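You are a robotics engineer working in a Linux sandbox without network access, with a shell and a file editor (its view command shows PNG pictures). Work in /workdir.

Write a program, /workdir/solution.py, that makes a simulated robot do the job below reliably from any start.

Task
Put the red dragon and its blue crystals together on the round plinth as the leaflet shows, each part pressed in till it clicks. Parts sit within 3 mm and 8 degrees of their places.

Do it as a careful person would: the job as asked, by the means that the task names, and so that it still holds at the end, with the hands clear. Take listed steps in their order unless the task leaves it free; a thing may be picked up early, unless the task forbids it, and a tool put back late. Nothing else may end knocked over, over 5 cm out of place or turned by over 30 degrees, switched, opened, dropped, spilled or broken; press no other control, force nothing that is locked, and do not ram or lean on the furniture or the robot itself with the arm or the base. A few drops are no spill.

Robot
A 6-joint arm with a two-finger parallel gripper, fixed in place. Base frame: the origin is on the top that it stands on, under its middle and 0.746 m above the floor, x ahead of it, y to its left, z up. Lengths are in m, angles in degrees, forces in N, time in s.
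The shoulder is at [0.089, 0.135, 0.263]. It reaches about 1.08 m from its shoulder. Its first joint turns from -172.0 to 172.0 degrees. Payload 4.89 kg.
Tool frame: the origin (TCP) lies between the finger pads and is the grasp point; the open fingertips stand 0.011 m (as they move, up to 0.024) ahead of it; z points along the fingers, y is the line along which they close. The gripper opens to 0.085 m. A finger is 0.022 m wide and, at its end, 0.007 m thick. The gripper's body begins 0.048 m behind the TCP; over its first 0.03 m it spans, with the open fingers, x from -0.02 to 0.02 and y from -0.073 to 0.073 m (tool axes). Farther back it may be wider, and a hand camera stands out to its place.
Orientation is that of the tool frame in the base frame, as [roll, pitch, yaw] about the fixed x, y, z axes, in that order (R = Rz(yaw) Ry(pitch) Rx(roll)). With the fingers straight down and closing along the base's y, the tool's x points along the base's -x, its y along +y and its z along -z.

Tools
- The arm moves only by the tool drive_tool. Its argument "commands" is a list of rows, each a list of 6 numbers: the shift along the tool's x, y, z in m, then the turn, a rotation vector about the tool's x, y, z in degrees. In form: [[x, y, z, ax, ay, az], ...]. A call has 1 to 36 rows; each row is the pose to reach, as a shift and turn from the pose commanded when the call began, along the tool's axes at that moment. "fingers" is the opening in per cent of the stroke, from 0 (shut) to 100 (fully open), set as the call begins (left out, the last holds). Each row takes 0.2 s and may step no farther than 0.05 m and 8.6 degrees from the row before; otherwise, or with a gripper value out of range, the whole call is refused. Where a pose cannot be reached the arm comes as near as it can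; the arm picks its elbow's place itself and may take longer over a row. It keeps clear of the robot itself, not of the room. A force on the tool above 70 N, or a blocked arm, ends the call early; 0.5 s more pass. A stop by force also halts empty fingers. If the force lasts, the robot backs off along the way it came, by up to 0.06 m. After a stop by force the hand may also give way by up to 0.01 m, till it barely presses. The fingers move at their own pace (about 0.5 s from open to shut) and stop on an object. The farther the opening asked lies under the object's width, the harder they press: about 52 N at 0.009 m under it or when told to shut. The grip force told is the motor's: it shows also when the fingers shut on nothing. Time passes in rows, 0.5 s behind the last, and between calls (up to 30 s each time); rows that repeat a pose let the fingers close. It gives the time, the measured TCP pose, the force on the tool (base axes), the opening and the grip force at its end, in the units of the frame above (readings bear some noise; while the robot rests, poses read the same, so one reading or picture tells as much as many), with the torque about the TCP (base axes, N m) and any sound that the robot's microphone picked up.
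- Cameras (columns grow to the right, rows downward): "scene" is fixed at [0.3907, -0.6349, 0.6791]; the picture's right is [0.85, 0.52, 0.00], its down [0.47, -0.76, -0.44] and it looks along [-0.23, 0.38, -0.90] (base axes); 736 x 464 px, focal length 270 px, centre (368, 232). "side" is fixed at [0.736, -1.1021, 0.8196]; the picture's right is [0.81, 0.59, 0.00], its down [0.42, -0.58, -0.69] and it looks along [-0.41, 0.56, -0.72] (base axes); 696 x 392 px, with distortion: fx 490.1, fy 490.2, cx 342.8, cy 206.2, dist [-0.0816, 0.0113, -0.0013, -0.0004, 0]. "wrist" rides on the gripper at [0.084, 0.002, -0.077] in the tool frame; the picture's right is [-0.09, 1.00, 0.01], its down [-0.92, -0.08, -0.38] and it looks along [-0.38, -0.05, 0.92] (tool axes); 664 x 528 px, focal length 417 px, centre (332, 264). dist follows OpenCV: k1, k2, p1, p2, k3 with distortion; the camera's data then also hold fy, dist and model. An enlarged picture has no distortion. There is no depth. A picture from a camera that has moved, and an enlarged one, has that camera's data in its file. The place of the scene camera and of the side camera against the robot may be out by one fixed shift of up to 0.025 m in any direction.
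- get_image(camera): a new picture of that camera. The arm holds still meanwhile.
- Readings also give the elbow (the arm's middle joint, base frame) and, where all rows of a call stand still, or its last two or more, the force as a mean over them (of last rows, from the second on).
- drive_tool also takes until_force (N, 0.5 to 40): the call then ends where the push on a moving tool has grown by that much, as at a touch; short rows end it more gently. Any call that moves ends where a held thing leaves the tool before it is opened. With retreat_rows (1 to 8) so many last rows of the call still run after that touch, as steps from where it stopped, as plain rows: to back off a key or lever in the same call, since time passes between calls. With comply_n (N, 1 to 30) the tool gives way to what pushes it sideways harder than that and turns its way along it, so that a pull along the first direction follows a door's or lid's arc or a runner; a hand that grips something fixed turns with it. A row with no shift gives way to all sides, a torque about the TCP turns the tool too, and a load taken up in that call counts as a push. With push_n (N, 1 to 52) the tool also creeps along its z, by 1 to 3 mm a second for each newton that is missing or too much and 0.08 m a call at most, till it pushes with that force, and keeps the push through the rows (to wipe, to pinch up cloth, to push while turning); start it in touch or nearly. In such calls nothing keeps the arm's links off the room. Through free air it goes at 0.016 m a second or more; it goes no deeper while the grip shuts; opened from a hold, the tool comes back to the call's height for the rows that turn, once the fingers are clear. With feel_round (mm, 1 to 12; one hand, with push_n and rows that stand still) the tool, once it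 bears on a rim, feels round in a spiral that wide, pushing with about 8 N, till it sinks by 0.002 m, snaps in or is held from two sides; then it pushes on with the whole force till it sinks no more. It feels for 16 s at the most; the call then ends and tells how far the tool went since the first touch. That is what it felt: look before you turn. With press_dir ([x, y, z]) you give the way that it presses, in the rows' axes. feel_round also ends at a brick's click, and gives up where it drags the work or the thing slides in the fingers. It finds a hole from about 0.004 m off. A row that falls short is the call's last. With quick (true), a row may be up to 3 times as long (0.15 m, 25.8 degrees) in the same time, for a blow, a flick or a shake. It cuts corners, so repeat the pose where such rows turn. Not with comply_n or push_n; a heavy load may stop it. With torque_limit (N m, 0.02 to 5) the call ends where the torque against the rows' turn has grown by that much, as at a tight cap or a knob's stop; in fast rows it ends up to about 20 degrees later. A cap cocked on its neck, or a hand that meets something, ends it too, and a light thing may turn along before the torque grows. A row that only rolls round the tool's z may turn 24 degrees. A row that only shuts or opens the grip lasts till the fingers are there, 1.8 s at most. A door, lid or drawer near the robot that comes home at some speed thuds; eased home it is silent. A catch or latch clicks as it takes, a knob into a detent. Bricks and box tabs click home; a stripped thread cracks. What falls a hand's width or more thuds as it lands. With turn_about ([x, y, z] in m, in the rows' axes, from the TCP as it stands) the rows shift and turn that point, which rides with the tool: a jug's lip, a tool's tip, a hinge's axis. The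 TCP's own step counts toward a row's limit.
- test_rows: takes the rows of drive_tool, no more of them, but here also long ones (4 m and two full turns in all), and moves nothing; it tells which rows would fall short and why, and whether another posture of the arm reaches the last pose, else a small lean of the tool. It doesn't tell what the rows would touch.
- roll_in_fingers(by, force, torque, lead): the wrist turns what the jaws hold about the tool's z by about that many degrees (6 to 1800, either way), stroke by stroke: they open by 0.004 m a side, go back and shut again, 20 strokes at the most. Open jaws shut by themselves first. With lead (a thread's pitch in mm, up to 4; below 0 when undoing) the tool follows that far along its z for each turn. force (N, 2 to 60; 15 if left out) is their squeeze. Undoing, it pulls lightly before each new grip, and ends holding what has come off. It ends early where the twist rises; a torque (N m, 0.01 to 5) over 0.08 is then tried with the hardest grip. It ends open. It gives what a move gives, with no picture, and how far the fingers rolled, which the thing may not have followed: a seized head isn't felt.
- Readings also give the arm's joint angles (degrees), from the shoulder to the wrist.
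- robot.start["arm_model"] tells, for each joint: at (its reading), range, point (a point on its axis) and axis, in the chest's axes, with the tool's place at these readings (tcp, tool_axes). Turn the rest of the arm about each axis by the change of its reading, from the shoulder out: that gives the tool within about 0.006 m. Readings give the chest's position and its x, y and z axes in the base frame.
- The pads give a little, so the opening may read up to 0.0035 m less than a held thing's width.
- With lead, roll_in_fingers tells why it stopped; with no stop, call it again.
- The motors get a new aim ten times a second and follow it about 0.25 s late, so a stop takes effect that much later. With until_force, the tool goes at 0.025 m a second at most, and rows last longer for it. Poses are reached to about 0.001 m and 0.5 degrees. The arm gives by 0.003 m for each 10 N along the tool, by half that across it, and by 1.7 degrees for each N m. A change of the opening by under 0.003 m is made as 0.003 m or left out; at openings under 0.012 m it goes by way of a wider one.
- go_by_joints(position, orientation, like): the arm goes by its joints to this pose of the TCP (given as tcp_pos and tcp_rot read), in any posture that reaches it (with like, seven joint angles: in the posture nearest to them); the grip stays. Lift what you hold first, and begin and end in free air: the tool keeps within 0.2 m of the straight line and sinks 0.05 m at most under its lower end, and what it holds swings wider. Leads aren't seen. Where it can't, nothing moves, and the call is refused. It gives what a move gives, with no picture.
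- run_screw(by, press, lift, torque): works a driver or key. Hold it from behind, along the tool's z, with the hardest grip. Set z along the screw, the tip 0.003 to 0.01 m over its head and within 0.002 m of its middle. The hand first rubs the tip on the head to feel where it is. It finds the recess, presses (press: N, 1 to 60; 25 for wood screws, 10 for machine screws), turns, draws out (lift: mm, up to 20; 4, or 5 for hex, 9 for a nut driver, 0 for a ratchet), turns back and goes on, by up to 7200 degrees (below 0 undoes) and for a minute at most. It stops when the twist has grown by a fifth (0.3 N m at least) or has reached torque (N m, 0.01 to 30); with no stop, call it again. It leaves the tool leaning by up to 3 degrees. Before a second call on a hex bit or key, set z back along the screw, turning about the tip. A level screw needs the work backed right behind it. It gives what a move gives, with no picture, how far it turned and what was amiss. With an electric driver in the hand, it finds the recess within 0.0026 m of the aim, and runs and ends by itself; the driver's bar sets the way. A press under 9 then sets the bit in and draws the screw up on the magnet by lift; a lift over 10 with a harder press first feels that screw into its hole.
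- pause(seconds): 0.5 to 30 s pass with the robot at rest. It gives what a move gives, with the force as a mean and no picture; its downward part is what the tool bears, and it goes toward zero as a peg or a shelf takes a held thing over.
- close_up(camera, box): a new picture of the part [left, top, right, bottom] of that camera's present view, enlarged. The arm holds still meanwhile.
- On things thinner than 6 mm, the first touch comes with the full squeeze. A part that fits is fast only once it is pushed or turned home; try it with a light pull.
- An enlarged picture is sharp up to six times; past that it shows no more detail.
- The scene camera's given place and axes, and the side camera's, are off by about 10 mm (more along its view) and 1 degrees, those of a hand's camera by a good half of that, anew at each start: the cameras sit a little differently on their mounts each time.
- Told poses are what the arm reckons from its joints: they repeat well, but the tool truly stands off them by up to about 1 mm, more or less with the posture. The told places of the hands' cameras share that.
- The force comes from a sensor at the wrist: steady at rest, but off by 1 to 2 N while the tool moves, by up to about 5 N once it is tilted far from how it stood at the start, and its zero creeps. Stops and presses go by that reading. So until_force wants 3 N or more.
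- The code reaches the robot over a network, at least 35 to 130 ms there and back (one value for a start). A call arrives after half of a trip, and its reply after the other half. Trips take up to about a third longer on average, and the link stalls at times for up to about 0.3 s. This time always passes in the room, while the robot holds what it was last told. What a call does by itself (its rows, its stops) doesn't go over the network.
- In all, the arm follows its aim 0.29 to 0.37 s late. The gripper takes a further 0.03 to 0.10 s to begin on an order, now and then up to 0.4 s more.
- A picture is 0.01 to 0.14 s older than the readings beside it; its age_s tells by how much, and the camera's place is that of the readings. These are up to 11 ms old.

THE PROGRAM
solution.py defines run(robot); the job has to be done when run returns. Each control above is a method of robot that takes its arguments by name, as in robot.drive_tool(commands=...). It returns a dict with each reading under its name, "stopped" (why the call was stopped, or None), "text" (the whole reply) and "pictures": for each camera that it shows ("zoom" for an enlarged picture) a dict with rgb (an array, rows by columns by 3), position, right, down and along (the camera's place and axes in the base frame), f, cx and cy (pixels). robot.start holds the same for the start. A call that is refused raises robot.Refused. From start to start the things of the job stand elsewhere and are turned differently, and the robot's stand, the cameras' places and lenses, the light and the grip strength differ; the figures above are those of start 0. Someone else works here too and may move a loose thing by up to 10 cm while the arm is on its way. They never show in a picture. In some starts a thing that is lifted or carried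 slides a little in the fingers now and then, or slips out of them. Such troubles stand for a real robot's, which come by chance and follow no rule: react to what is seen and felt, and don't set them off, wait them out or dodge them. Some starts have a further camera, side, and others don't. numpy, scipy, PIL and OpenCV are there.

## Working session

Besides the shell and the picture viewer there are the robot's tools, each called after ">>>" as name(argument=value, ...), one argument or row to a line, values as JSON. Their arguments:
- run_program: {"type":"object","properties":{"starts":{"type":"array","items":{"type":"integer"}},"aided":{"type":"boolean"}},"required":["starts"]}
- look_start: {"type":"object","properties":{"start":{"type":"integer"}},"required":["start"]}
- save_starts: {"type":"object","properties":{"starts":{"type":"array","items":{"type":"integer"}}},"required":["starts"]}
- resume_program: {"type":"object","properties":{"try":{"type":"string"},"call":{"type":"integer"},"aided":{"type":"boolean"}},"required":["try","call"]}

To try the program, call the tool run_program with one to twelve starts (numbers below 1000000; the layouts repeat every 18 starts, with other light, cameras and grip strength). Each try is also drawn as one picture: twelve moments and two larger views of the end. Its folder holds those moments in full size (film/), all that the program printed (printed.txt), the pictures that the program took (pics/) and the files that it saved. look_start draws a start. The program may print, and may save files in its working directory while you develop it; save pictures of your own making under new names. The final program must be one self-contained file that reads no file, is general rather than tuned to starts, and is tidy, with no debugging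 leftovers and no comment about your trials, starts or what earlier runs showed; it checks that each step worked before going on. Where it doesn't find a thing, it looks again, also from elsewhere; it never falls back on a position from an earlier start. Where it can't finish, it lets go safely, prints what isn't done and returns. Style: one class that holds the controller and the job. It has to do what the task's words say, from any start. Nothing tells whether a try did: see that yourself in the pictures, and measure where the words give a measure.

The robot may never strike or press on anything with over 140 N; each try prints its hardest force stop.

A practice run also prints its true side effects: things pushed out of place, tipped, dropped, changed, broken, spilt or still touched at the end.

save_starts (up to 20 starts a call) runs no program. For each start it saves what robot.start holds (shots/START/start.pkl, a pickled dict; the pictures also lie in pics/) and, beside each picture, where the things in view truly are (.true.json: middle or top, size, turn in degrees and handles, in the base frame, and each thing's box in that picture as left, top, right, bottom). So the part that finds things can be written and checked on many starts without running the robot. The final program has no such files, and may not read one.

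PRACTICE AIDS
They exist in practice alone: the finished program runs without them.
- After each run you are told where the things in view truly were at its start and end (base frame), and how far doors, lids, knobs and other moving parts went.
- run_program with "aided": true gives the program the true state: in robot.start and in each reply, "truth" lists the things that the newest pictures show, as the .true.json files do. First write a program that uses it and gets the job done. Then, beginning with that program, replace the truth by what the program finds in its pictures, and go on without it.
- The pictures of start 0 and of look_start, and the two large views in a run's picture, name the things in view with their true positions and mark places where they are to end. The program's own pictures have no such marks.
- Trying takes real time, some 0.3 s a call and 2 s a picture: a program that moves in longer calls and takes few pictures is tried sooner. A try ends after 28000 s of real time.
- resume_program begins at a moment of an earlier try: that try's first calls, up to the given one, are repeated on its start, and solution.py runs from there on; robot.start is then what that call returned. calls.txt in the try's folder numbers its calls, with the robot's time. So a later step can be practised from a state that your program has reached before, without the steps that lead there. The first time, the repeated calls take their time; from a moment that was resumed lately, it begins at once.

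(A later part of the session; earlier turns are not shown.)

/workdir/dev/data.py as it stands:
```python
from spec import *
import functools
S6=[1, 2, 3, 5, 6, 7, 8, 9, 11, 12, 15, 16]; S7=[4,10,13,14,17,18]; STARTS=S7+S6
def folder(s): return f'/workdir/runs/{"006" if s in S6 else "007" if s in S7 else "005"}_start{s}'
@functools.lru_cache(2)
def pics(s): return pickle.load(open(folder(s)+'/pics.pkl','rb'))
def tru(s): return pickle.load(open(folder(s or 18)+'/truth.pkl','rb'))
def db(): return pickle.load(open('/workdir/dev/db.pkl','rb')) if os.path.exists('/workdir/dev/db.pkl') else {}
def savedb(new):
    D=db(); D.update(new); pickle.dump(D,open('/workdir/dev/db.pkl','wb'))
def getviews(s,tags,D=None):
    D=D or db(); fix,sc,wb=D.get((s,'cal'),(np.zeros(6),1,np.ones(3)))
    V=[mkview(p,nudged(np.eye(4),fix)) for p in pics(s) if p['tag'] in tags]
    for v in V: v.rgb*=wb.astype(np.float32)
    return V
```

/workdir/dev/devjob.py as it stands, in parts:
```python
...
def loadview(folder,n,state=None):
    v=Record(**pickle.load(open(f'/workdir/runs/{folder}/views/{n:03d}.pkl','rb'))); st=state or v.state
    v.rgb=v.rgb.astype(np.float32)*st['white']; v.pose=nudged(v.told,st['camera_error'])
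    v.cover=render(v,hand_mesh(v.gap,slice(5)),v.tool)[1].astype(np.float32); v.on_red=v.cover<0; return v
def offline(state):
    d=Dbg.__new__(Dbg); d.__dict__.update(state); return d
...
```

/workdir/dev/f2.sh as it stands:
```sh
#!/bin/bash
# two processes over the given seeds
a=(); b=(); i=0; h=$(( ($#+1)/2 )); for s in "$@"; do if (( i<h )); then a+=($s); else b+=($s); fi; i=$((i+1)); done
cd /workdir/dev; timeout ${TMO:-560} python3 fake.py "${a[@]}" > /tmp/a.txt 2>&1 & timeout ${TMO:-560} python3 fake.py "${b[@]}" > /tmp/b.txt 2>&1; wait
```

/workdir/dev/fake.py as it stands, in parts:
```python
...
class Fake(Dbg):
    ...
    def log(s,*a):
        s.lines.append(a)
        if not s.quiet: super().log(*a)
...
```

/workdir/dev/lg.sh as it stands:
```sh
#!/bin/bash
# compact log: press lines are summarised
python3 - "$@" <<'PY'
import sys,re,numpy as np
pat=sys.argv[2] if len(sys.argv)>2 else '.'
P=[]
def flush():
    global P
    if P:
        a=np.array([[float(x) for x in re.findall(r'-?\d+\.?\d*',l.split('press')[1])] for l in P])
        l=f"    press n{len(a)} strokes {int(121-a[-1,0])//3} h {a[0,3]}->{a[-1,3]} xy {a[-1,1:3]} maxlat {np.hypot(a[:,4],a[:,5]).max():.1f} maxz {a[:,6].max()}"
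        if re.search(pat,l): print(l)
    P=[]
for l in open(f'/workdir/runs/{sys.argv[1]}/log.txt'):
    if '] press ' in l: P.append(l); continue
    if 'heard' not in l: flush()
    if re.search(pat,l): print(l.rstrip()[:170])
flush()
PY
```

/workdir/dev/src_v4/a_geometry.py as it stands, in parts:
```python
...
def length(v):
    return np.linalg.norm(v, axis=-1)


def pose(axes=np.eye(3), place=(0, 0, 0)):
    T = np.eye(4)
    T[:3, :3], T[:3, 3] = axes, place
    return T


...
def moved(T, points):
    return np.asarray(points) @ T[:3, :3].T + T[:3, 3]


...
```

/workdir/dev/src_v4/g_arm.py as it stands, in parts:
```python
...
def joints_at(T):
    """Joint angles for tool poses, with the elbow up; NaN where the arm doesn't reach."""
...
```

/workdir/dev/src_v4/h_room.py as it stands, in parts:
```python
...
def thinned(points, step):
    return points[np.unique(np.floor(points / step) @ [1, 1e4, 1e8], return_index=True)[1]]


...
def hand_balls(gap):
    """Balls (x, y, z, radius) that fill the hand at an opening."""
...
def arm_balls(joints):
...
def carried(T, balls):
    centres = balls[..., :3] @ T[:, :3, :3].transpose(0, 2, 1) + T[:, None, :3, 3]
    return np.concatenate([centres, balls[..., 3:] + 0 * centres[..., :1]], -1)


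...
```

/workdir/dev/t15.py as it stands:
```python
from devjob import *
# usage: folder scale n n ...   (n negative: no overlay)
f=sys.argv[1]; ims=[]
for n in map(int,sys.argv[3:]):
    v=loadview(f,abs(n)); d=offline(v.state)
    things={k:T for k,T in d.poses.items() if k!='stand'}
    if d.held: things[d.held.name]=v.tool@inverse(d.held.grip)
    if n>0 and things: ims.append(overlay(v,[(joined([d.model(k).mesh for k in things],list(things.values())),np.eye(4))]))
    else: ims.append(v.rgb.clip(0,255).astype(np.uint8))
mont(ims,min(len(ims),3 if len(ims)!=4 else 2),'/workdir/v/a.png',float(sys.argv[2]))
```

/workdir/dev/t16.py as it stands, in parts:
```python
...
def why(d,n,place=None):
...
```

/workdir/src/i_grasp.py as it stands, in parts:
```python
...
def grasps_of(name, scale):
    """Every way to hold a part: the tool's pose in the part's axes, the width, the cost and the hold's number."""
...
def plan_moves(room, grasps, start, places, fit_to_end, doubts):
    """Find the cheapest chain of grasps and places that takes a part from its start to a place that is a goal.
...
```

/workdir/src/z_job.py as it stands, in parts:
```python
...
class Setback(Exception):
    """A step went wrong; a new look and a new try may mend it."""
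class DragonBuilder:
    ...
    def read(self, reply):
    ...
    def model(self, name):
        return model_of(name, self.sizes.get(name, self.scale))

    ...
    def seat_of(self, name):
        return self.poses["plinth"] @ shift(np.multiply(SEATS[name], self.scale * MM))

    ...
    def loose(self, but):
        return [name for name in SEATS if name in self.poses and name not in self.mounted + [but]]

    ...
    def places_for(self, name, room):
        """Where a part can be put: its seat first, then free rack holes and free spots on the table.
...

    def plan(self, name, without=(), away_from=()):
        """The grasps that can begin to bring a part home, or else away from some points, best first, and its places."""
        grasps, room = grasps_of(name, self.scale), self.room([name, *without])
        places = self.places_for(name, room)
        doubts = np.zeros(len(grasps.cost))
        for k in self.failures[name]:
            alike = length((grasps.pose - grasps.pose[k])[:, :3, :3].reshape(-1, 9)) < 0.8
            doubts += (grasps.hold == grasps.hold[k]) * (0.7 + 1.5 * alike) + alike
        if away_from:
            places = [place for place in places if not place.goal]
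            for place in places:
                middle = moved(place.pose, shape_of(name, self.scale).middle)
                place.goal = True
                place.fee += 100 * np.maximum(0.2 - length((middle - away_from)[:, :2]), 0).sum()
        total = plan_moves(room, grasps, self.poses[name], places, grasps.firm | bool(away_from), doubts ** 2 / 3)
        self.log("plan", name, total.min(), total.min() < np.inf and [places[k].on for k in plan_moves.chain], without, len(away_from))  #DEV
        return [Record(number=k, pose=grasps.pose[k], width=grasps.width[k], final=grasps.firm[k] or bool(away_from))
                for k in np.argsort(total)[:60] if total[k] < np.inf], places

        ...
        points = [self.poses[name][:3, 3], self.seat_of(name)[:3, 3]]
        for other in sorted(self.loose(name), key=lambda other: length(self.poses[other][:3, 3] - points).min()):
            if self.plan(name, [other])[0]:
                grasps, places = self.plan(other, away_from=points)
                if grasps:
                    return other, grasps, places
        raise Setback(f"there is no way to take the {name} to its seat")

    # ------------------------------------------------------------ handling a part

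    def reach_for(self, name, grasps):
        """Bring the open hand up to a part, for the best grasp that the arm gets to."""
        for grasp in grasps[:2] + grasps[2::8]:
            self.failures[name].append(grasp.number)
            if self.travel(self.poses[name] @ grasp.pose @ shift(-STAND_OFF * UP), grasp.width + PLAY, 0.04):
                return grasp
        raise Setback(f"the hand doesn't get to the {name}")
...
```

```bash
cd /workdir/dev && python3 - <<'EOF'
from ed import *
Z='src/z_job.py'
s=open('/workdir/'+Z).read(); a=s.index('    def plan(self'); b=s.index('    # ------------------------------------------------------------ handling a part')
s=s[:a]+'''    def plan(self, name, without=(), keep_out=None):
        """The grasps that can begin to bring a part home, or else out of some balls, best first, and its places."""
        grasps, room = grasps_of(name, self.scale), self.room([name, *without])
        places, final = self.places_for(name, room), grasps.firm | (keep_out is not None)
        doubts = np.zeros(len(grasps.cost))
        for k in self.failures[name]:
            alike = length((grasps.pose - grasps.pose[k])[:, :3, :3].reshape(-1, 9)) < 0.8
            doubts += (grasps.hold == grasps.hold[k]) * (0.7 + 1.5 * alike) + alike
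        if keep_out is not None:
            places, points = [place for place in places if not place.goal], thinned(self.model(name).skin, 0.015)
            for place in places:
                away = length(moved(place.pose, points)[:, None] - keep_out[:, :3]) - keep_out[:, 3]
                place.goal, place.fee = True, place.fee + 200 * max(0.06 - away.min(), 0)
        total = plan_moves(room, grasps, self.poses[name], places, final, doubts ** 2 / 3)
        self.log("plan", name, total.min(), total.min() < np.inf and [places[k].on for k in plan_moves.chain], without, keep_out is not None)  #DEV
        return [Record(number=k, pose=grasps.pose[k], width=grasps.width[k], final=final[k])
                for k in np.argsort(total)[:60] if total[k] < np.inf], places

    def next_move(self, name):
        """The part to move next, with its grasps and places: the one named, or a loose one that is in its way."""
        grasps, places = self.plan(name)
        if grasps:
            return name, grasps, places
        points = np.array([self.poses[name][:3, 3], self.seat_of(name)[:3, 3]])
        near = sorted(self.loose(name), key=lambda other: length(self.poses[other][:3, 3] - points).min())
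        for others in [[other] for other in near] + [near[:count] for count in range(2, len(near) + 1)]:
            for grasp in self.plan(name, others)[0][:1]:
                T = (self.poses[name] @ grasp.pose)[None]
                keep_out = np.r_[carried(T, hand_balls(OPEN))[0], arm_balls(joints_at(T))[0], np.c_[points, [0.08, 0.12]]]
                for other in others:
                    grasps, places = self.plan(other, keep_out=keep_out)
                    if grasps:
                        return other, grasps, places
        raise Setback(f"there is no way to take the {name} to its seat")

'''+s[b:]; open('/workdir/'+Z,'w').write(s)
EOF
./f2.sh 4 $(seq 100 118); cat /tmp/a.txt /tmp/b.txt | tail -30
```

```text
4  |cr lh0R h3T h1P |bo h1(3)T h0P |ta h20(5)P h0p |ri h0P |le h0P |ne h1(3)R h0P |he h16R h0P | noroute 0 setb 0 39s
100  |cr h3(2)P |bo h5T h4(4)T h0P |ta h43(5)T h35P h0p |ri h0P |le h0P |ne h0P |he h18R h0P | noroute 0 setb 0 44s
101  |cr h3(3)T h3P |bo h2T h1(4)T h0P |ta h48(3)T h36P h0p |ri h0P |le h0P |ne h1R h0P |he h16R h0P | noroute 0 setb 0 41s
102  |cr h1T h3P |bo h4(3)T h0P |ta h20P h0p |ri h0P |le h0P |ne h1(5)R h0P |he h28T h28R h0P | noroute 0 setb 0 44s
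103  |cr h3T h3P |bo h4(3)T h0P |ta h17(2)P h0p |ri h0P |le h0P |ne h1(5)R h0P |he h15R h0P | noroute 0 setb 0 34s
104  |cr h9(5)T h3P |bo h4(2)P h0p |ta h48(3)T h35R h0P |ri h0P |le h0P |ne FAIL |he h18R h0P | noroute 0 setb 0 37s
105  |cr h4(5)T h3P |bo h5T h4(4)P h0p |ta h20P h0p |ri h0P |le h0P |ne h1R h0P |he h28R h0P | noroute 0 setb 0 36s
106  |cr h9(5)T h3P |bo h2T h1(4)P h0p |ta h35R h0P |ri h0P |le h0P |ne h3R h0P |he h28R h0P | noroute 6 setb 0 57s
107  |cr h3(2)P |bo h2T h1(4)P h0p |ta h48(3)T h36P h0p |ri h0P |le h0P |ne h3(5)R h0P |he h27R h0P | noroute 0 setb 0 33s
108  |cr h1T h1P |bo h4(3)T h0P |ta h19P h0p |ri h0P |le h0P |ne h0T h0P |he h17R h0P | noroute 0 setb 0 32s
109  |cr h4T h3P |bo h2T h1(4)T h0P |ta h35P h0p |ri h0P |le h0P |ne h3R h0P |he h15R h0P | noroute 0 setb 0 41s
110  |cr h0T h1T h1P |bo h5T h4P h0p |ta h35P h0p |ri h0P |le h0P |ne h3R h0P |he h15R h0P | noroute 0 setb 0 55s
111  |cr h0T h1(2)P |bo h5T h4T h0P |ta h36P h0p |ri h0P |le h0P |ne h1R h0P |he h16R h0P | noroute 0 setb 0 45s
112  |cr h13T h1(3)P |bo h4(3)P h0p |ta h37P h0p |ri h0P |le h0P |ne h3R h0P |he h28R h0P | noroute 0 setb 0 44s
113  |cr h10(2)T h1P |bo h2T h1P h0p |ta h43(5)T h36P h0p |ri h0P |le h0P |ne h0R h0P |he h16R h0P | noroute 0 setb 0 52s
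114  |cr h3(3)P |bo h2T h1P h0p |ta h36P h0p |ri h0P |le h0P |ne h3R h0P |he h28R h0P | noroute 0 setb 0 36s
115  |cr h2T h3(3)P |bo h5T h4(5)P h0p |ta h18(4)R h0P |ri h0P |le h0P |ne h0P |he h28R h0P | noroute 0 setb 0 33s
116  |cr h10(2)T h3P |bo h4(3)T h0P |ta h48(2)T h16(2)P h0p |ri h0P |le h0P |ne h3R h0P |he h28R h0P | noroute 0 setb 0 51s
117  |cr h2T h3T h1P |bo h2T h1P h0p |ta h48(5)T h36P h0p |ri h0P |le h0P |ne h3R h0P |he h18R h0P | noroute 0 setb 0 50s
118  |cr h3(3)P |bo h5T h4P h0p |ta h48(3)T h36P h0p |ri h0P |le h0P |ne h3R h0P |he h15R h0P | noroute 0 setb 0 36s
```

```bash
cd /workdir && df -h . | tail -1 && du -sh runs
```

```text
/dev/vda        252G   14G   68G  17% /
12G	runs
```

>>> run_program(
  starts=[54,55,56,57,58,62,64,65,66,67,68,69],
  aided=true,
)

```text
start 54: the program ran to its end; ended at 692 s after 484 calls; force stops 0; side effects: none; picture: runs/037_start54/film.png
truly, at the start (base frame, m): dragon plinth middle [0.151, -0.537, 0.008], turned 158.0 degrees; crystal cluster middle [0.379, -0.507, 0.005], turned 117.0 degrees; dragon body middle [0.363, -0.82, 0.02], turned 142.0 degrees; dragon tail middle [0.433, -0.669, 0.016], turned 95.0 degrees; dragon wing middle [0.173, -0.807, 0.064], turned 90.0 degrees; dragon wing middle [0.173, -0.322, 0.064], turned 90.0 degrees; dragon neck middle [0.315, -0.277, 0.004], turned -128.0 degrees; dragon head middle [0.461, -0.502, 0.004], turned 18.0 degrees
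truly, at the end (base frame, m): dragon plinth middle [0.151, -0.536, 0.008], turned 158.0 degrees; crystal cluster middle [0.135, -0.475, 0.04], turned -23.0 degrees; dragon body middle [0.147, -0.545, 0.052], turned 158.0 degrees; dragon tail middle [0.107, -0.597, 0.108], turned 154.0 degrees; dragon wing middle [0.207, -0.572, 0.132], turned 154.0 degrees; dragon wing middle [0.173, -0.313, 0.011], turned 140.0 degrees; dragon neck middle [0.315, -0.277, 0.004], turned -128.0 degrees; dragon head middle [0.461, -0.502, 0.004], turned 18.0 degrees; leaflet middle [-0.074, -0.509, 0.122], turned 89.0 degrees
Stopped: the arm was stopped on its way. Not mounted: left wing, neck, head. | setbacks 7 MB 356 cpu 69

start 55: the program ran to its end; ended at 910 s after 702 calls; force stops 1, the hardest at 71 N; side effects: none; picture: runs/037_start55/film.png
truly, at the start (base frame, m): dragon plinth middle [0.529, -0.373, 0.013], turned 104.0 degrees; crystal cluster middle [0.411, -0.247, 0.01], turned -155.0 degrees; dragon body middle [0.728, -0.514, 0.024], turned 51.0 degrees; dragon tail middle [0.633, -0.599, 0.012], turned 13.0 degrees; dragon wing middle [0.509, -0.579, 0.063], turned 129.0 degrees; dragon wing middle [0.212, -0.208, 0.063], turned 129.0 degrees; dragon neck middle [0.257, -0.37, 0.009], turned 52.0 degrees; dragon head middle [0.319, -0.413, 0.009], turned 69.0 degrees
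truly, at the end (base frame, m): dragon plinth middle [0.532, -0.372, 0.013], turned 104.0 degrees; crystal cluster middle [0.568, -0.327, 0.041], turned 14.0 degrees; dragon body middle [0.524, -0.374, 0.053], turned 104.0 degrees; dragon tail middle [0.464, -0.373, 0.103], turned 101.0 degrees; dragon wing middle [0.537, -0.432, 0.125], turned 102.0 degrees; dragon wing middle [0.509, -0.316, 0.125], turned 105.0 degrees; dragon neck middle [0.555, -0.366, 0.103], turned 104.0 degrees; dragon head middle [0.571, -0.362, 0.142], turned 104.0 degrees
The dragon and its crystals are mounted. | setbacks 1 MB 364 cpu 82

start 56: the program ran to its end; ended at 1023 s after 740 calls; force stops 0; side effects: none; picture: runs/037_start56/film.png
truly, at the start (base frame, m): dragon plinth middle [0.483, -0.227, 0.012], turned 123.0 degrees; crystal cluster middle [0.224, -0.217, 0.008], turned 63.0 degrees; dragon body middle [0.825, -0.343, 0.023], turned 138.0 degrees; dragon tail middle [0.683, -0.333, 0.019], turned -10.0 degrees; dragon wing middle [0.702, -0.458, 0.064], turned 140.0 degrees; dragon wing middle [0.336, -0.15, 0.064], turned 140.0 degrees; dragon neck middle [0.613, -0.041, 0.008], turned -131.0 degrees; dragon head middle [0.695, -0.135, 0.008], turned -140.0 degrees; leaflet middle [0.383, -0.505, 0.128], turned 136.0 degrees
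truly, at the end (base frame, m): dragon plinth middle [0.483, -0.227, 0.012], turned 123.0 degrees; crystal cluster middle [0.504, -0.172, 0.041], turned 33.0 degrees; dragon body middle [0.476, -0.232, 0.053], turned 123.0 degrees; dragon tail middle [0.417, -0.251, 0.104], turned 121.0 degrees; dragon wing middle [0.507, -0.284, 0.127], turned 120.0 degrees; dragon wing middle [0.442, -0.181, 0.127], turned 125.0 degrees; dragon neck middle [0.503, -0.214, 0.104], turned 123.0 degrees; dragon head middle [0.518, -0.205, 0.145], turned 122.0 degrees
The dragon and its crystals are mounted. | setbacks 3 MB 357 cpu 99

start 57: the program ran to its end; ended at 1616 s after 1206 calls; force stops 0; side effects: none; picture: runs/037_start57/film.png
truly, at the start (base frame, m): dragon plinth middle [0.553, 0.218, 0.006], turned 179.0 degrees; crystal cluster middle [0.299, 0.109, 0.002], turned 96.0 degrees; dragon body middle [0.975, 0.329, 0.017], turned -89.0 degrees; dragon tail middle [0.864, 0.075, 0.005], turned 41.0 degrees; dragon wing middle [0.801, 0.149, 0.057], turned 176.0 degrees; dragon wing middle [0.326, 0.179, 0.057], turned 176.0 degrees; dragon neck middle [0.522, 0.393, 0.002], turned 72.0 degrees; dragon head middle [0.329, 0.268, 0.002], turned -116.0 degrees
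truly, at the end (base frame, m): dragon plinth middle [0.551, 0.217, 0.006], turned 179.0 degrees; crystal cluster middle [0.518, 0.265, 0.035], turned -2.0 degrees; dragon body middle [0.551, 0.209, 0.046], turned 179.0 degrees; dragon tail middle [0.534, 0.151, 0.097], turned 176.0 degrees; dragon wing middle [0.611, 0.206, 0.119], turned 176.0 degrees; dragon wing middle [0.49, 0.21, 0.119], turned 180.0 degrees; dragon neck middle [0.552, 0.241, 0.097], turned 178.0 degrees; dragon head middle [0.552, 0.258, 0.136], turned 178.0 degrees
The dragon and its crystals are mounted. | setbacks 2 MB 367 cpu 100

start 58: the program ran to its end; ended at 1025 s after 720 calls; force stops 0; side effects: none; picture: runs/037_start58/film.png
truly, at the start (base frame, m): dragon plinth middle [0.051, -0.566, 0.01], turned -15.0 degrees; crystal cluster middle [0.002, -0.25, 0.007], turned 114.0 degrees; dragon body middle [0.28, -0.731, 0.021], turned -9.0 degrees; dragon tail middle [0.277, -0.516, 0.017], turned -99.0 degrees; dragon wing middle [0.045, -0.827, 0.062], turned 88.0 degrees; dragon wing middle [0.061, -0.349, 0.062], turned 88.0 degrees; dragon neck middle [0.185, -0.319, 0.006], turned 11.0 degrees; dragon head middle [0.228, -0.196, 0.006], turned 161.0 degrees; leaflet middle [-0.209, -0.563, 0.135], turned 90.0 degrees
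truly, at the end (base frame, m): dragon plinth middle [0.051, -0.566, 0.01], turned -15.0 degrees; crystal cluster middle [0.073, -0.621, 0.039], turned 75.0 degrees; dragon body middle [0.053, -0.558, 0.051], turned -15.0 degrees; dragon tail middle [0.084, -0.505, 0.102], turned -18.0 degrees; dragon wing middle [-0.006, -0.542, 0.125], turned -16.0 degrees; dragon wing middle [0.113, -0.573, 0.125], turned -13.0 degrees; dragon neck middle [0.045, -0.59, 0.102], turned -14.0 degrees; dragon head middle [0.041, -0.606, 0.142], turned -14.0 degrees; leaflet middle [-0.209, -0.563, 0.135], turned 90.0 degrees
The dragon and its crystals are mounted. | setbacks 1 MB 353 cpu 76

start 62: the program ran to its end; ended at 1613 s after 1200 calls; force stops 0; side effects: none; picture: runs/037_start62/film.png
truly, at the start (base frame, m): dragon plinth middle [0.05, -0.568, 0.006], turned 0.0 degrees; crystal cluster middle [0.087, -0.407, 0.002], turned -106.0 degrees; dragon body middle [0.312, -0.941, 0.018], turned 151.0 degrees; dragon tail middle [0.291, -0.608, 0.014], turned 30.0 degrees; dragon wing middle [0.086, -0.786, 0.063], turned 92.0 degrees; dragon wing middle [0.068, -0.298, 0.063], turned 92.0 degrees; dragon neck middle [0.28, -0.269, 0.002], turned -105.0 degrees; dragon head middle [0.014, -0.404, 0.002], turned 56.0 degrees
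truly, at the end (base frame, m): dragon plinth middle [0.05, -0.568, 0.006], turned 0.0 degrees; crystal cluster middle [0.088, -0.62, 0.038], turned 180.0 degrees; dragon body middle [0.05, -0.558, 0.051], turned 0.0 degrees; dragon tail middle [0.067, -0.493, 0.108], turned -2.0 degrees; dragon wing middle [-0.017, -0.555, 0.133], turned -4.0 degrees; dragon wing middle [0.117, -0.557, 0.133], turned 2.0 degrees; dragon neck middle [0.05, -0.594, 0.108], turned 1.0 degrees; dragon head middle [0.006, -0.406, 0.002], turned 56.0 degrees; leaflet middle [-0.19, -0.567, 0.129], turned 97.0 degrees
Stopped: there is no way to take the head to its seat. Not mounted: head. | setbacks 11 MB 360 cpu 95

start 64: the program ran to its end; ended at 939 s after 678 calls; force stops 0; side effects: none; picture: runs/037_start64/film.png
truly, at the start (base frame, m): dragon plinth middle [0.292, -0.556, 0.007], turned 13.0 degrees; crystal cluster middle [0.12, -0.464, 0.004], turned -43.0 degrees; dragon body middle [0.231, -0.843, 0.019], turned -16.0 degrees; dragon tail middle [0.061, -0.751, 0.015], turned -96.0 degrees; dragon wing middle [0.121, -0.819, 0.061], turned 87.0 degrees; dragon wing middle [0.148, -0.338, 0.061], turned 87.0 degrees; dragon neck middle [0.122, -0.654, 0.003], turned 164.0 degrees; dragon head middle [0.405, -0.756, 0.003], turned 16.0 degrees
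truly, at the end (base frame, m): dragon plinth middle [0.292, -0.557, 0.007], turned 13.0 degrees; crystal cluster middle [0.338, -0.597, 0.038], turned -167.0 degrees; dragon body middle [0.29, -0.549, 0.05], turned 13.0 degrees; dragon tail middle [0.292, -0.485, 0.103], turned 11.0 degrees; dragon wing middle [0.228, -0.561, 0.127], turned 11.0 degrees; dragon wing middle [0.351, -0.533, 0.127], turned 15.0 degrees; dragon neck middle [0.297, -0.581, 0.103], turned 13.0 degrees; dragon head middle [0.301, -0.599, 0.144], turned 13.0 degrees
The dragon and its crystals are mounted. | setbacks 0 MB 351 cpu 85

start 65: the program ran to its end; ended at 1267 s after 885 calls; force stops 0; side effects: none; picture: runs/037_start65/film.png
truly, at the start (base frame, m): dragon plinth middle [0.043, 0.568, 0.004], turned 51.0 degrees; crystal cluster middle [-0.036, 0.286, 0.001], turned -141.0 degrees; dragon body middle [0.087, 0.898, 0.015], turned 176.0 degrees; dragon tail middle [0.047, 0.8, 0.003], turned -26.0 degrees; dragon wing middle [0.194, 0.832, 0.056], turned -91.0 degrees; dragon wing middle [0.189, 0.354, 0.056], turned -91.0 degrees; dragon neck middle [0.132, 0.348, 0.001], turned 48.0 degrees; dragon head middle [0.265, 0.439, 0.001], turned 153.0 degrees; leaflet middle [0.447, 0.559, 0.133], turned -95.0 degrees
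truly, at the end (base frame, m): dragon plinth middle [0.042, 0.566, 0.004], turned 52.0 degrees; crystal cluster middle [0.101, 0.564, 0.034], turned 52.0 degrees; dragon body middle [0.036, 0.571, 0.045], turned 52.0 degrees; dragon tail middle [-0.001, 0.621, 0.096], turned 49.0 degrees; dragon wing middle [-0.002, 0.524, 0.119], turned 50.0 degrees; dragon wing middle [0.074, 0.619, 0.119], turned 52.0 degrees; dragon neck middle [0.061, 0.551, 0.096], turned 52.0 degrees; dragon head middle [0.075, 0.54, 0.136], turned 51.0 degrees
The dragon and its crystals are mounted. | setbacks 2 MB 375 cpu 123

start 66: the program ran to its end; ended at 1008 s after 773 calls; force stops 0; side effects: none; picture: runs/037_start66/film.png
truly, at the start (base frame, m): dragon plinth middle [0.299, -0.49, 0.012], turned -100.0 degrees; crystal cluster middle [0.383, -0.18, 0.008], turned 17.0 degrees; dragon body middle [0.391, -0.836, 0.024], turned -5.0 degrees; dragon tail middle [0.419, -0.7, 0.011], turned 163.0 degrees; dragon wing middle [0.216, -0.765, 0.067], turned 93.0 degrees; dragon wing middle [0.187, -0.281, 0.067], turned 93.0 degrees; dragon neck middle [0.417, -0.222, 0.008], turned -37.0 degrees; dragon head middle [0.421, -0.383, 0.008], turned -131.0 degrees; leaflet middle [-0.001, -0.513, 0.126], turned 108.0 degrees
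truly, at the end (base frame, m): dragon plinth middle [0.299, -0.49, 0.012], turned -100.0 degrees; crystal cluster middle [0.242, -0.517, 0.043], turned 80.0 degrees; dragon body middle [0.308, -0.491, 0.056], turned -100.0 degrees; dragon tail middle [0.384, -0.613, 0.02], turned -85.0 degrees; dragon wing middle [0.216, -0.765, 0.067], turned 93.0 degrees; dragon wing middle [0.187, -0.281, 0.067], turned 93.0 degrees; dragon neck middle [0.417, -0.222, 0.008], turned -37.0 degrees; dragon head middle [0.421, -0.383, 0.008], turned -131.0 degrees; leaflet middle [-0.001, -0.513, 0.126], turned 108.0 degrees
Stopped: a part didn't click home. Not mounted: tail, right wing, left wing, neck, head. | setbacks 0 MB 360 cpu 95

start 67: the program ran to its end; ended at 1078 s after 776 calls; force stops 0; side effects: none; picture: runs/037_start67/film.png
truly, at the start (base frame, m): dragon plinth middle [0.237, -0.605, 0.012], turned 166.0 degrees; crystal cluster middle [0.045, -0.373, 0.008], turned 121.0 degrees; dragon body middle [0.035, -0.814, 0.024], turned -161.0 degrees; dragon tail middle [0.162, -0.91, 0.019], turned 53.0 degrees; dragon wing middle [0.115, -0.844, 0.068], turned 91.0 degrees; dragon wing middle [0.107, -0.356, 0.068], turned 91.0 degrees; dragon neck middle [0.052, -0.633, 0.008], turned -123.0 degrees; dragon head middle [0.266, -0.446, 0.007], turned -151.0 degrees
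truly, at the end (base frame, m): dragon plinth middle [0.237, -0.605, 0.012], turned 166.0 degrees; crystal cluster middle [0.213, -0.545, 0.044], turned -15.0 degrees; dragon body middle [0.235, -0.614, 0.056], turned 166.0 degrees; dragon tail middle [0.202, -0.673, 0.113], turned 164.0 degrees; dragon wing middle [0.3, -0.63, 0.138], turned 165.0 degrees; dragon wing middle [0.169, -0.599, 0.138], turned 168.0 degrees; dragon neck middle [0.244, -0.579, 0.113], turned 166.0 degrees; dragon head middle [0.248, -0.56, 0.157], turned 167.0 degrees
The dragon and its crystals are mounted. | setbacks 0 MB 354 cpu 107

start 68: the program ran to its end; ended at 1495 s after 1089 calls; force stops 0; side effects: none; picture: runs/037_start68/film.png
truly, at the start (base frame, m): dragon plinth middle [0.207, -0.551, 0.01], turned 103.0 degrees; crystal cluster middle [0.216, -0.229, 0.006], turned 83.0 degrees; dragon body middle [0.243, -0.883, 0.021], turned -17.0 degrees; dragon tail middle [0.407, -0.798, 0.017], turned -143.0 degrees; dragon wing middle [0.153, -0.808, 0.062], turned 94.0 degrees; dragon wing middle [0.116, -0.329, 0.062], turned 94.0 degrees; dragon neck middle [0.076, -0.541, 0.006], turned -95.0 degrees; dragon head middle [0.356, -0.609, 0.006], turned 123.0 degrees; leaflet middle [-0.105, -0.509, 0.126], turned 99.0 degrees
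truly, at the end (base frame, m): dragon plinth middle [0.207, -0.551, 0.01], turned 103.0 degrees; crystal cluster middle [0.246, -0.506, 0.039], turned 12.0 degrees; dragon body middle [0.199, -0.553, 0.051], turned 103.0 degrees; dragon tail middle [0.135, -0.554, 0.103], turned 106.0 degrees; dragon wing middle [0.21, -0.614, 0.126], turned 99.0 degrees; dragon wing middle [0.184, -0.493, 0.126], turned 104.0 degrees; dragon neck middle [0.231, -0.546, 0.103], turned 103.0 degrees; dragon head middle [0.248, -0.542, 0.144], turned 102.0 degrees; leaflet middle [-0.105, -0.509, 0.126], turned 99.0 degrees
The dragon and its crystals are mounted. | setbacks 2 MB 351 cpu 144

start 69: the program ran to its end; ended at 918 s after 677 calls; force stops 1, the hardest at 70 N; side effects: none; picture: runs/037_start69/film.png
truly, at the start (base frame, m): dragon plinth middle [0.22, -0.514, 0.007], turned -90.0 degrees; crystal cluster middle [-0.022, -0.395, 0.003], turned 86.0 degrees; dragon body middle [0.02, -0.767, 0.019], turned -11.0 degrees; dragon tail middle [0.366, -0.757, 0.015], turned -57.0 degrees; dragon wing middle [0.107, -0.811, 0.062], turned 94.0 degrees; dragon wing middle [0.076, -0.326, 0.062], turned 94.0 degrees; dragon neck middle [0.073, -0.507, 0.003], turned -116.0 degrees; dragon head middle [0.238, -0.26, 0.003], turned -139.0 degrees
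truly, at the end (base frame, m): dragon plinth middle [0.22, -0.514, 0.007], turned -90.0 degrees; crystal cluster middle [0.169, -0.551, 0.038], turned -90.0 degrees; dragon body middle [0.228, -0.514, 0.051], turned -90.0 degrees; dragon tail middle [0.293, -0.53, 0.106], turned -92.0 degrees; dragon wing middle [0.229, -0.448, 0.13], turned -92.0 degrees; dragon wing middle [0.228, -0.579, 0.13], turned -90.0 degrees; dragon neck middle [0.194, -0.514, 0.106], turned -90.0 degrees; dragon head middle [0.175, -0.514, 0.149], turned -91.0 degrees
The dragon and its crystals are mounted. | setbacks 1 MB 345 cpu 80
```

```bash
cd /workdir; dev/lg.sh 037_start54 | sed -n '/checkpoint left wing/,$p' | head -30; echo =====62; dev/lg.sh 037_start62 | sed -n '/checkpoint head/,$p' | head -20; echo =====66;  dev/lg.sh 037_start66 | sed -n '/checkpoint tail/,$p' | head -36
```

```text
[547s p71] === checkpoint left wing call 385
[550s p72] plinth check 0.78 doubted []
[558s p74] locate left wing 0.83 [0. 0.141] up [-0.04 -0.01 1. ]
[558s p74] plan left wing 0.78 ['plinth'] () False
[564s p74] grasp 0 z [ 0.26 0. -0.97] tilt 13.0
[564s p75] pregrasp 0.94 [-0.3 -0.1 0.4]
[568s p75] gripped 13.6 12.98 [-1.7 -0.5 0.8]
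[568s p75] stopped stopped in row 5: the held thing left the tool; the commanded pose is now the measured one [-1.4, 1.4, -0.3]
[570s p75] SETBACK the left wing slipped out of the fingers
[573s p75] TRUE dragon wing [ 0.207 -0.572 0.132] -> [ 0.173 -0.313 0.011] 140.0 104
[583s p79] try left wing 0.75 [ 0.199 -0.318 0.026] 327 0.05 0.07
[592s p81] locate left wing 0.76 [0. 0.288] up [-0.29 0.93 -0.23]
[592s p81] plan left wing 48.24 ['table', 'table', 'left rack', 'plinth'] () False
[600s p81] SETBACK the arm was stopped on its way
[603s p82] plinth check 0.73 doubted []
[610s p84] locate left wing 0.75 [0. 0.121] up [-0.29 0.93 -0.23]
[610s p84] plan left wing 51.72 ['table', 'table', 'left rack', 'plinth'] () False
[618s p84] SETBACK the arm was stopped on its way
[621s p85] plinth check 0.73 doubted []
[627s p87] locate left wing 0.75 [0. 0.161] up [-0.29 0.93 -0.23]
[627s p87] plan left wing 61.9 ['table', 'table', 'left rack', 'plinth'] () False
[636s p87] SETBACK the arm was stopped on its way
[639s p88] plinth check 0.73 doubted []
[645s p90] locate left wing 0.76 [0. 0.071] up [-0.29 0.93 -0.23]
[645s p90] plan left wing 79.0 ['table', 'table', 'left rack', 'plinth'] () False
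[654s p90] SETBACK the arm was stopped on its way
[657s p91] plinth check 0.65 doubted []
[663s p93] locate left wing 0.76 [0. 0.04] up [-0.29 0.93 -0.23]
[663s p93] plan left wing 102.84 ['table', 'table', 'left rack', 'plinth'] () False
[672s p93] SETBACK the arm was stopped on its way
=====62
[1493s p143] === checkpoint head call 1113
[1497s p144] plinth check 0.47 doubted []
[1504s p146] locate head 0.9 [0. 0.206] up [0.95 0.19 0.27]
[1504s p146] plan head inf False () False
[1504s p146] SETBACK there is no way to take the head to its seat
[1507s p147] plinth check 0.46 doubted []
[1516s p149] locate head 0.9 [0. 0.173] up [0.94 0.19 0.27]
[1516s p149] plan head 38.33 ['table', 'right rack', 'plinth'] () False
[1526s p149] grasp 7 z [-0.85 0.52 -0.1 ] tilt 43.0
[1526s p150] pregrasp 0.88 [-0.4 -0.1 -0.4]
[1530s p150] gripped 0.0 14.22 [ 2.3 0.5 13.4]
[1534s p150] SETBACK the fingers didn't get hold of the head
[1539s p150] TRUE dragon head [ 0.014 -0.404 0.002] -> [ 0.006 -0.406 0.002] 56.0 74
[1539s p151] plinth check 0.53 doubted []
[1551s p153] locate head 0.9 [0.008 0.712] up [0.94 0.19 0.27]
[1551s p153] plan head inf False () False
[1551s p153] SETBACK there is no way to take the head to its seat
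[1554s p154] plinth check 0.46 doubted []
[1564s p156] locate head 0.91 [0. 0.112] up [0.94 0.19 0.27]
[1564s p156] plan head inf False () False
=====66
[389s p61] === checkpoint tail call 284
[393s p62] plinth check 0.76 doubted []
[401s p64] locate tail 0.85 [0. 0.711] up [ 0.77 -0.09 -0.63]
[401s p64] plan tail 28.89 ['table', 'plinth', 'plinth'] () False
[410s p64] grasp 48 z [-1. 0. 0.] tilt 39.0
[410s p65] pregrasp 0.63 [ 0.1 -0.2 0.1]
[414s p65] gripped 7.6 7.47 [-0.4 -0.2 -0.1]
[416s p66] in hand 0.74 [ 0.7 -0.1 0.9] [-0.3 0.5 0.9] gap 7.1
[425s p66] carried to table 18.76 up [ 0.96 -0.26 0.1 ] tilt 15.0
[427s p67] in hand 0.86 [ 0. -0.4 0.2] [-0.2 -0.6 0.7] gap 7.1
    press n3 strokes 0 h 0.7->0.7 xy [-0.6  0.2] maxlat 3.2 maxz 0.2
[438s p67] TRUE dragon tail [ 0.419 -0.7 0.011] -> [ 0.385 -0.614 0.02 ] -85.0 84
[438s p68] plinth check 0.82 doubted []
[444s p70] locate tail 0.86 [0. 0.873] up [ 0.96 -0.25 0.09]
[444s p70] plan tail 13.88 ['plinth', 'plinth'] () False
[452s p70] grasp 20 z [-0.99 0.03 -0.1 ] tilt 13.0
[452s p71] pregrasp 0.88 [-0.2 0.1 -0.1]
[456s p71] gripped 15.5 15.33 [ 0.3 0.2 -0.3]
[459s p72] in hand 0.82 [ 0.4 -2.2 1.3] [-3.2 -3. -0.8] gap 15.5
[462s p72] carried to table 18.94 up [ 0.96 -0.26 0.1 ] tilt 15.0
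[463s p73] in hand 0.85 [ 0.4 -0.3 0.1] [-0.2 -1. -0.3] gap 15.5
    press n3 strokes 0 h -0.1->-0.1 xy [-0.3  0.2] maxlat 3.1 maxz 0.3
[475s p74] plinth check 0.8 doubted []
[481s p76] locate tail 0.85 [0.001 0.978] up [ 0.96 -0.25 0.09]
[481s p76] plan tail 13.8 ['plinth', 'plinth'] () False
[488s p76] grasp 20 z [-0.99 0.03 -0.1 ] tilt 13.0
[488s p77] pregrasp 0.86 [-0.1 0.1 -0. ]
[493s p77] gripped 15.5 15.33 [0. 0.5 0.2]
[496s p78] in hand 0.82 [ 0.1 -2. 1.8] [-4. -3.6 -1.3] gap 15.5
[498s p78] carried to table 18.84 up [ 0.96 -0.26 0.1 ] tilt 14.0
[500s p79] in hand 0.83 [ 0.4 -0.4 -0.3] [-0. -0.6 -0. ] gap 15.5
    press n3 strokes 0 h 0.7->0.7 xy [-0.8  0. ] maxlat 3.3 maxz 0.1
[511s p80] plinth check 0.81 doubted []
[518s p82] locate tail 0.84 [0.001 1.14 ] up [ 0.96 -0.25 0.09]
[518s p82] plan tail 13.7 ['plinth', 'plinth'] () False
[525s p82] grasp 20 z [-0.99 0.03 -0.1 ] tilt 13.0
```

```bash
cd /workdir/dev && python3 st.py tail 37 | grep -v "hold  0.*snap" | sed 's/^tail //' | cut -c1-130
```

```text
037_56  hold  5 d 4.4 a 0 tilt 1  g+0.5 t6 ! the tail in this grip
037_67  hold  5 d 4.4 a 0 tilt 7  g-0.1 t4 >ta10 t0 s0h-0
037_56  hold 18 d 2.0 a 0 tilt 12 g+0.9 !ped out of the fingers
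037_68  hold 18 d 2.0 a 8 tilt 33 g-0.9 !ped out of the fingers
037_68  hold 18 d 3.2 a 0 tilt 9  g+0.3 t12 >ta11 t0 s0h-0
037_68  hold 18 d 3.2 a 0 tilt 9  g+0.3 t7 >ta7 t1 s0h-0
037_68  hold 18 d 3.2 a 0 tilt 9  g+0.7 t6 >ta7 t3 s0h-0
037_68  hold 18 d 3.2 a 0 tilt 9  g-0.1 t6 >ta6 t0 s0h0
037_58  hold 20 d 5.0 a 6 tilt 17 g+0.2 t0 >pl85 t3 s3h1 t1
037_62  hold 20 d 5.0 a 6 tilt 32 g-0.0 t3 >pl88 t0 s0h0 t0
037_64  hold 20 d 5.0 a 6 tilt 17 g+0.1 t1 >pl86 t0 s0h1 t1
037_65  hold 20 d 5.0 a 6 tilt 17 g+0.3 t0 >pl84 t0 s0h1 t0
037_66  hold 20 d 4.4 a 0 tilt 13 g+0.2 t4 >ta14 t0 s0h-0
037_66  hold 20 d 4.4 a 0 tilt 13 g+0.2 t4 >ta14 t0 s0h0
037_66  hold 20 d 4.4 a 0 tilt 13 g+0.2 t4 >ta15 t0 s0h1
037_66  hold 20 d 4.4 a 0 tilt 13 g+0.2 t4 >ta15 t1 s0h-0
037_66  hold 20 d 4.4 a 0 tilt 13 g+0.2 t5 >ta14 t0 s0h1
037_66  hold 20 d 4.4 a 0 tilt 13 g+0.2 t5 >ta15 t0 s0h-0
037_66  hold 20 d 4.4 a 0 tilt 13 g+0.2 t5 >ta15 t0 s0h-0
037_66  hold 20 d 4.4 a 0 tilt 13 g+0.2 t5 >ta15 t0 s0h-0
037_66  hold 20 d 4.4 a 0 tilt 13 g+0.2 t5 >ta15 t0 s0h-0
037_66  hold 20 d 4.4 a 0 tilt 13 g+0.2 t5 >ta16 t0 s0h-0
037_66  hold 20 d 4.4 a 0 tilt 13 g+0.2 t5 >ta16 t0 s0h0
037_66  hold 20 d 4.4 a 0 tilt 13 g+0.2 t6 >ta17 t0 s0h1
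037_66  hold 20 d 4.4 a 0 tilt 13 g+0.7 t6 >ta15 t1 s0h0
037_66  hold 20 d 4.4 a 0 tilt 13 g-0.0 t5 >ta16 t0 s0h-0
037_66  hold 20 d 4.4 a 0 tilt 13 g-0.0 t5 >ta17 t0 s0h0
037_69  hold 20 d 6.8 a 0 tilt 2  g-0.2 t7 >pl89 t0 s0h1 t0
037_56  hold 23 d 3.0 a 4 tilt 9  g+0.6 t0 >le76 t0 s13h2 t1
037_68  hold 23 d 2.0 a 8 tilt 16 g-0.9 !ped out of the fingers
037_68  hold 23 d 2.0 a 8 tilt 16 g-0.9 t23 >ta27 t0 s0h-1
037_57  hold 35 d 9.0 a 0 tilt 55 g-0.5 t0 >pl34 t0 s0h0 t1
037_54  hold 36 d13.0 a 0 tilt 51 g-0.5 t3 >le39 t0 s25h2 t1
037_55  hold 36 d 9.0 a 0 tilt 51 g-0.7 t14 >pl37 t1 s2h1 t1
037_67  hold 36 d 9.0 a 0 tilt 52 g-1.0 t0 >pl52 t0 s0h-0 t2
037_68  hold 36 d 7.0 a 4 tilt 53 g-1.0 t31 >pl23 t23 t0 >pl25 t0 s0h1 t1
037_57  hold 43 d 3.0 a 4 tilt 21 g+0.0 t20 >ta2 t1 s0h0
037_68  hold 43 d 2.0 a 8 tilt 31 g-0.3 t0 >ta21 t5 t0 >ta25 t0 s0h0
037_65  hold 47 d 5.0 a 6 tilt 28 g-0.2 t1 >ta69 t1 s0h-0
037_55  hold 48 d 2.0 a 8 tilt 38 g+0.0 t1 >ta17 t2 s0h0
037_65  hold 48 d 2.0 a 8 tilt 21 g-0.2 t0 >ta67 t0 s0h-0
037_66  hold 48 d 3.0 a 4 tilt 39 g+0.1 t1 >ta15 t0 s0h1
```

```bash
cd /workdir/dev && for p in crystal body wing neck head; do python3 st.py $p 37 | grep -E "!|FORCE|pop|s[1-9][0-9]h|_57|_62" | cut -c1-150; done; ./lg.sh 037_start55 'limit|SETBACK'; ./lg.sh 037_start69 'limit|SETBACK'
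```

```text
cryst 037_62  hold  0 d 6.8 a 0 tilt 1  g-0.0 t0 >ta1 t0 s0h-0
cryst 037_55  hold  1 d 2.0 a 8 tilt 14 g+0.2 t1 >pl74 t0 s3h6 FORCE t12 >pl62 t0 s0h0 snap s0h-0
cryst 037_57  hold  1 d 5.0 a 6 tilt 0  g-0.1 t0 >pl0 t0 s0h1 snap s0h-0
cryst 037_62  hold  1 d 7.0 a 4 tilt 0  g+0.3 t0 >pl0 t0 s1h0 snap s1h-1
cryst 037_62  hold  1 d 7.0 a 4 tilt 44 g-0.0 t0 >ta45 t0 s0h-1
cryst 037_65  hold  3 d 5.0 a 6 tilt 14 g+0.1 t0 >pl75 t0 s0h0 snap s0h0 pop t0 snap
cryst 037_69  hold  3 d 7.0 a 4 tilt 0  g-0.0 t0 >pl0 t0 s0h-0 snap s0h-0 pop t0 FORCE snap
cryst 037_56  hold  8 d 3.0 a 4 tilt 18 g-9.7 !et hold of the crystal
cryst 037_57  hold 12 d 2.0 a 8 tilt 35 g+0.1 t1 >ta60 t0 s0h-0
body 037_57  hold  0 d13.0 a 0 tilt 0  !ody isn't where it was
body 037_57  hold  0 d13.0 a 0 tilt 0  g-3.2 t0 >pl1 t0 s0h1 snap s0h0
body 037_58  hold  0 d13.0 a 0 tilt 30 g-3.5 t0 !ped out of the fingers
body 037_62  hold  0 d13.0 a 0 tilt 0  g-3.7 t0 >pl0 t0 s0h0 snap s0h-0
body 037_62  hold  0 d13.0 a 0 tilt 30 !ody isn't where it was
body 037_69  hold  0 d13.0 a 0 tilt 15 !ody isn't where it was
body 037_57  hold  1 d 4.4 a 0 tilt 54 g-2.4 t0 >ta46 t0 s0h-0
body 037_62  hold  1 d 3.2 a 0 tilt 39 g-2.2 t0 >ta60 t0 s0h-0
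body 037_57  hold  2 d13.0 a 0 tilt 18 g-0.4 t0 >ta17 t0 s0h0
left  037_54  hold  0 d13.0 a 0 tilt 13 g+0.6 !ped out of the fingers
left  037_57  hold  0 d13.0 a 0 tilt 13 g+0.3 t2 >pl15 t4 t0 >pl10 t0 s40h6 t1 >ri11 t2 s40h7 t0 >ri15 t0 s40h8 t0 >ri15 t0 s40h8 t1 >le16 t0 s40h8 t0
left  037_57  hold  0 d13.0 a 0 tilt 2  g+0.3 t0 >pl0 t0 s0h1 snap s0h-0
left  037_62  hold  0 d 9.0 a 0 tilt 12 g+0.3 t0 !was stopped on its way
left  037_62  hold  0 d 9.0 a 0 tilt 12 g+0.3 t1 !was stopped on its way
left  037_62  hold  0 d13.0 a 0 tilt 18 g+0.9 t1 >pl15 t0 s0h0 snap s0h-0
right 037_57  hold  0 d13.0 a 0 tilt 2  g+0.3 t0 >pl0 t0 s0h0 snap s0h-1
right 037_62  hold  0 d13.0 a 0 tilt 28 g+0.3 t2 >pl29 t0 s2h-0 snap s2h-1
left  037_57  hold  7 d 2.0 a 8 tilt 42 g-1.1 t0 >le46 t0 s2h-0 t1
left  037_62  hold 11 d13.0 a 0 tilt 23 g+0.3 t2 >ri30 t3 s3h2 t1
neck 037_57  hold  0 d13.0 a 0 tilt 15 g+0.6 t0 >pl15 t0 s0h1 snap s0h-0
neck 037_62  hold  0 d13.0 a 0 tilt 30 g+0.6 t0 >pl30 t0 s0h1 snap s0h0
neck 037_57  hold  1 d 5.0 a 6 tilt 50 g-3.0 t2 >le47 t2 s8h1 t0
neck 037_55  hold  3 d 3.0 a 4 tilt 19 g-18.3 !t get hold of the neck
neck 037_62  hold  3 d 5.0 a 6 tilt 64 g+1.0 t4 >ri33 t0 s40h10 t1 >ri31 t0 s40h9 t0 >ri31 t0 s40h9 t3 >le34 t0 s40h10 t1 >le35 t0 s40h10 t0 >le35 t0 
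head 037_57  hold  0 d 9.0 a 0 tilt 1  g-0.5 t1 >pl1 t0 s31h4 snap s31h-0
head 037_65  hold  0 d 9.0 a 0 tilt 1  g-0.2 t0 >pl0 t0 s24h4 snap s24h0
head 037_62  hold  7 d 2.0 a 8 tilt 43 g-14.2 !t get hold of the head
head 037_57  hold 15 d 7.0 a 4 tilt 44 g+1.8 t5 >ri39 t0 s0h1 t0
head 037_56  hold 17 d 9.0 a 0 tilt 31 g+1.7 t6 >le57 t5 t0 >le54 t0 s11h1 t0
head 037_55  hold 18 d 9.0 a 0 tilt 39 g+2.1 t5 >le72 t0 s11h2 t1
[172s p33] stopped stopped in row 1: the force on the tool passed its limit at 71 N (the readings are from after the stop); the c [-0.4, 0.2, -1.9]
[630s p90] SETBACK the fingers didn't get hold of the neck
[227s p39] stopped stopped in row 1: the force on the tool passed its limit at 70 N (the readings are from after the stop); the c [3.6, 14.9, 42.7]
[348s p57] SETBACK the body isn't where it was
```

```bash
cd /workdir/dev && python3 t15.py 037_start54 0.7 80 81 82 && cp ../v/a.png ../v/b.png && python3 t15.py 037_start62 0.7 144 146 150; cat > t30.py <<'EOF'
from devjob import *
from t16 import why
d=offline(loadview('037_start62',147).state); why(d,'head')
EOF
python3 t30.py
```

```text
head: 10772 down 6182 table 1626 joints 405 {'hand-leaflet': 92, 'arm-leaflet': 176, 'hand-plinth': 124, 'hand-body': 149, 'arm-body': 78, 'hand-tail': 208, 'arm-tail': 95, 'hand-right wing': 259, 'arm-right wing': 284, 'hand-left wing': 84, 'arm-left wing': 124, 'hand-neck': 47, 'arm-neck': 88}
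   best clear [18.7075 18.7075  3.0558  3.0558  2.8348] thorough ok 0 joints [-89.  43. 139. 191. 132.  83.]
```

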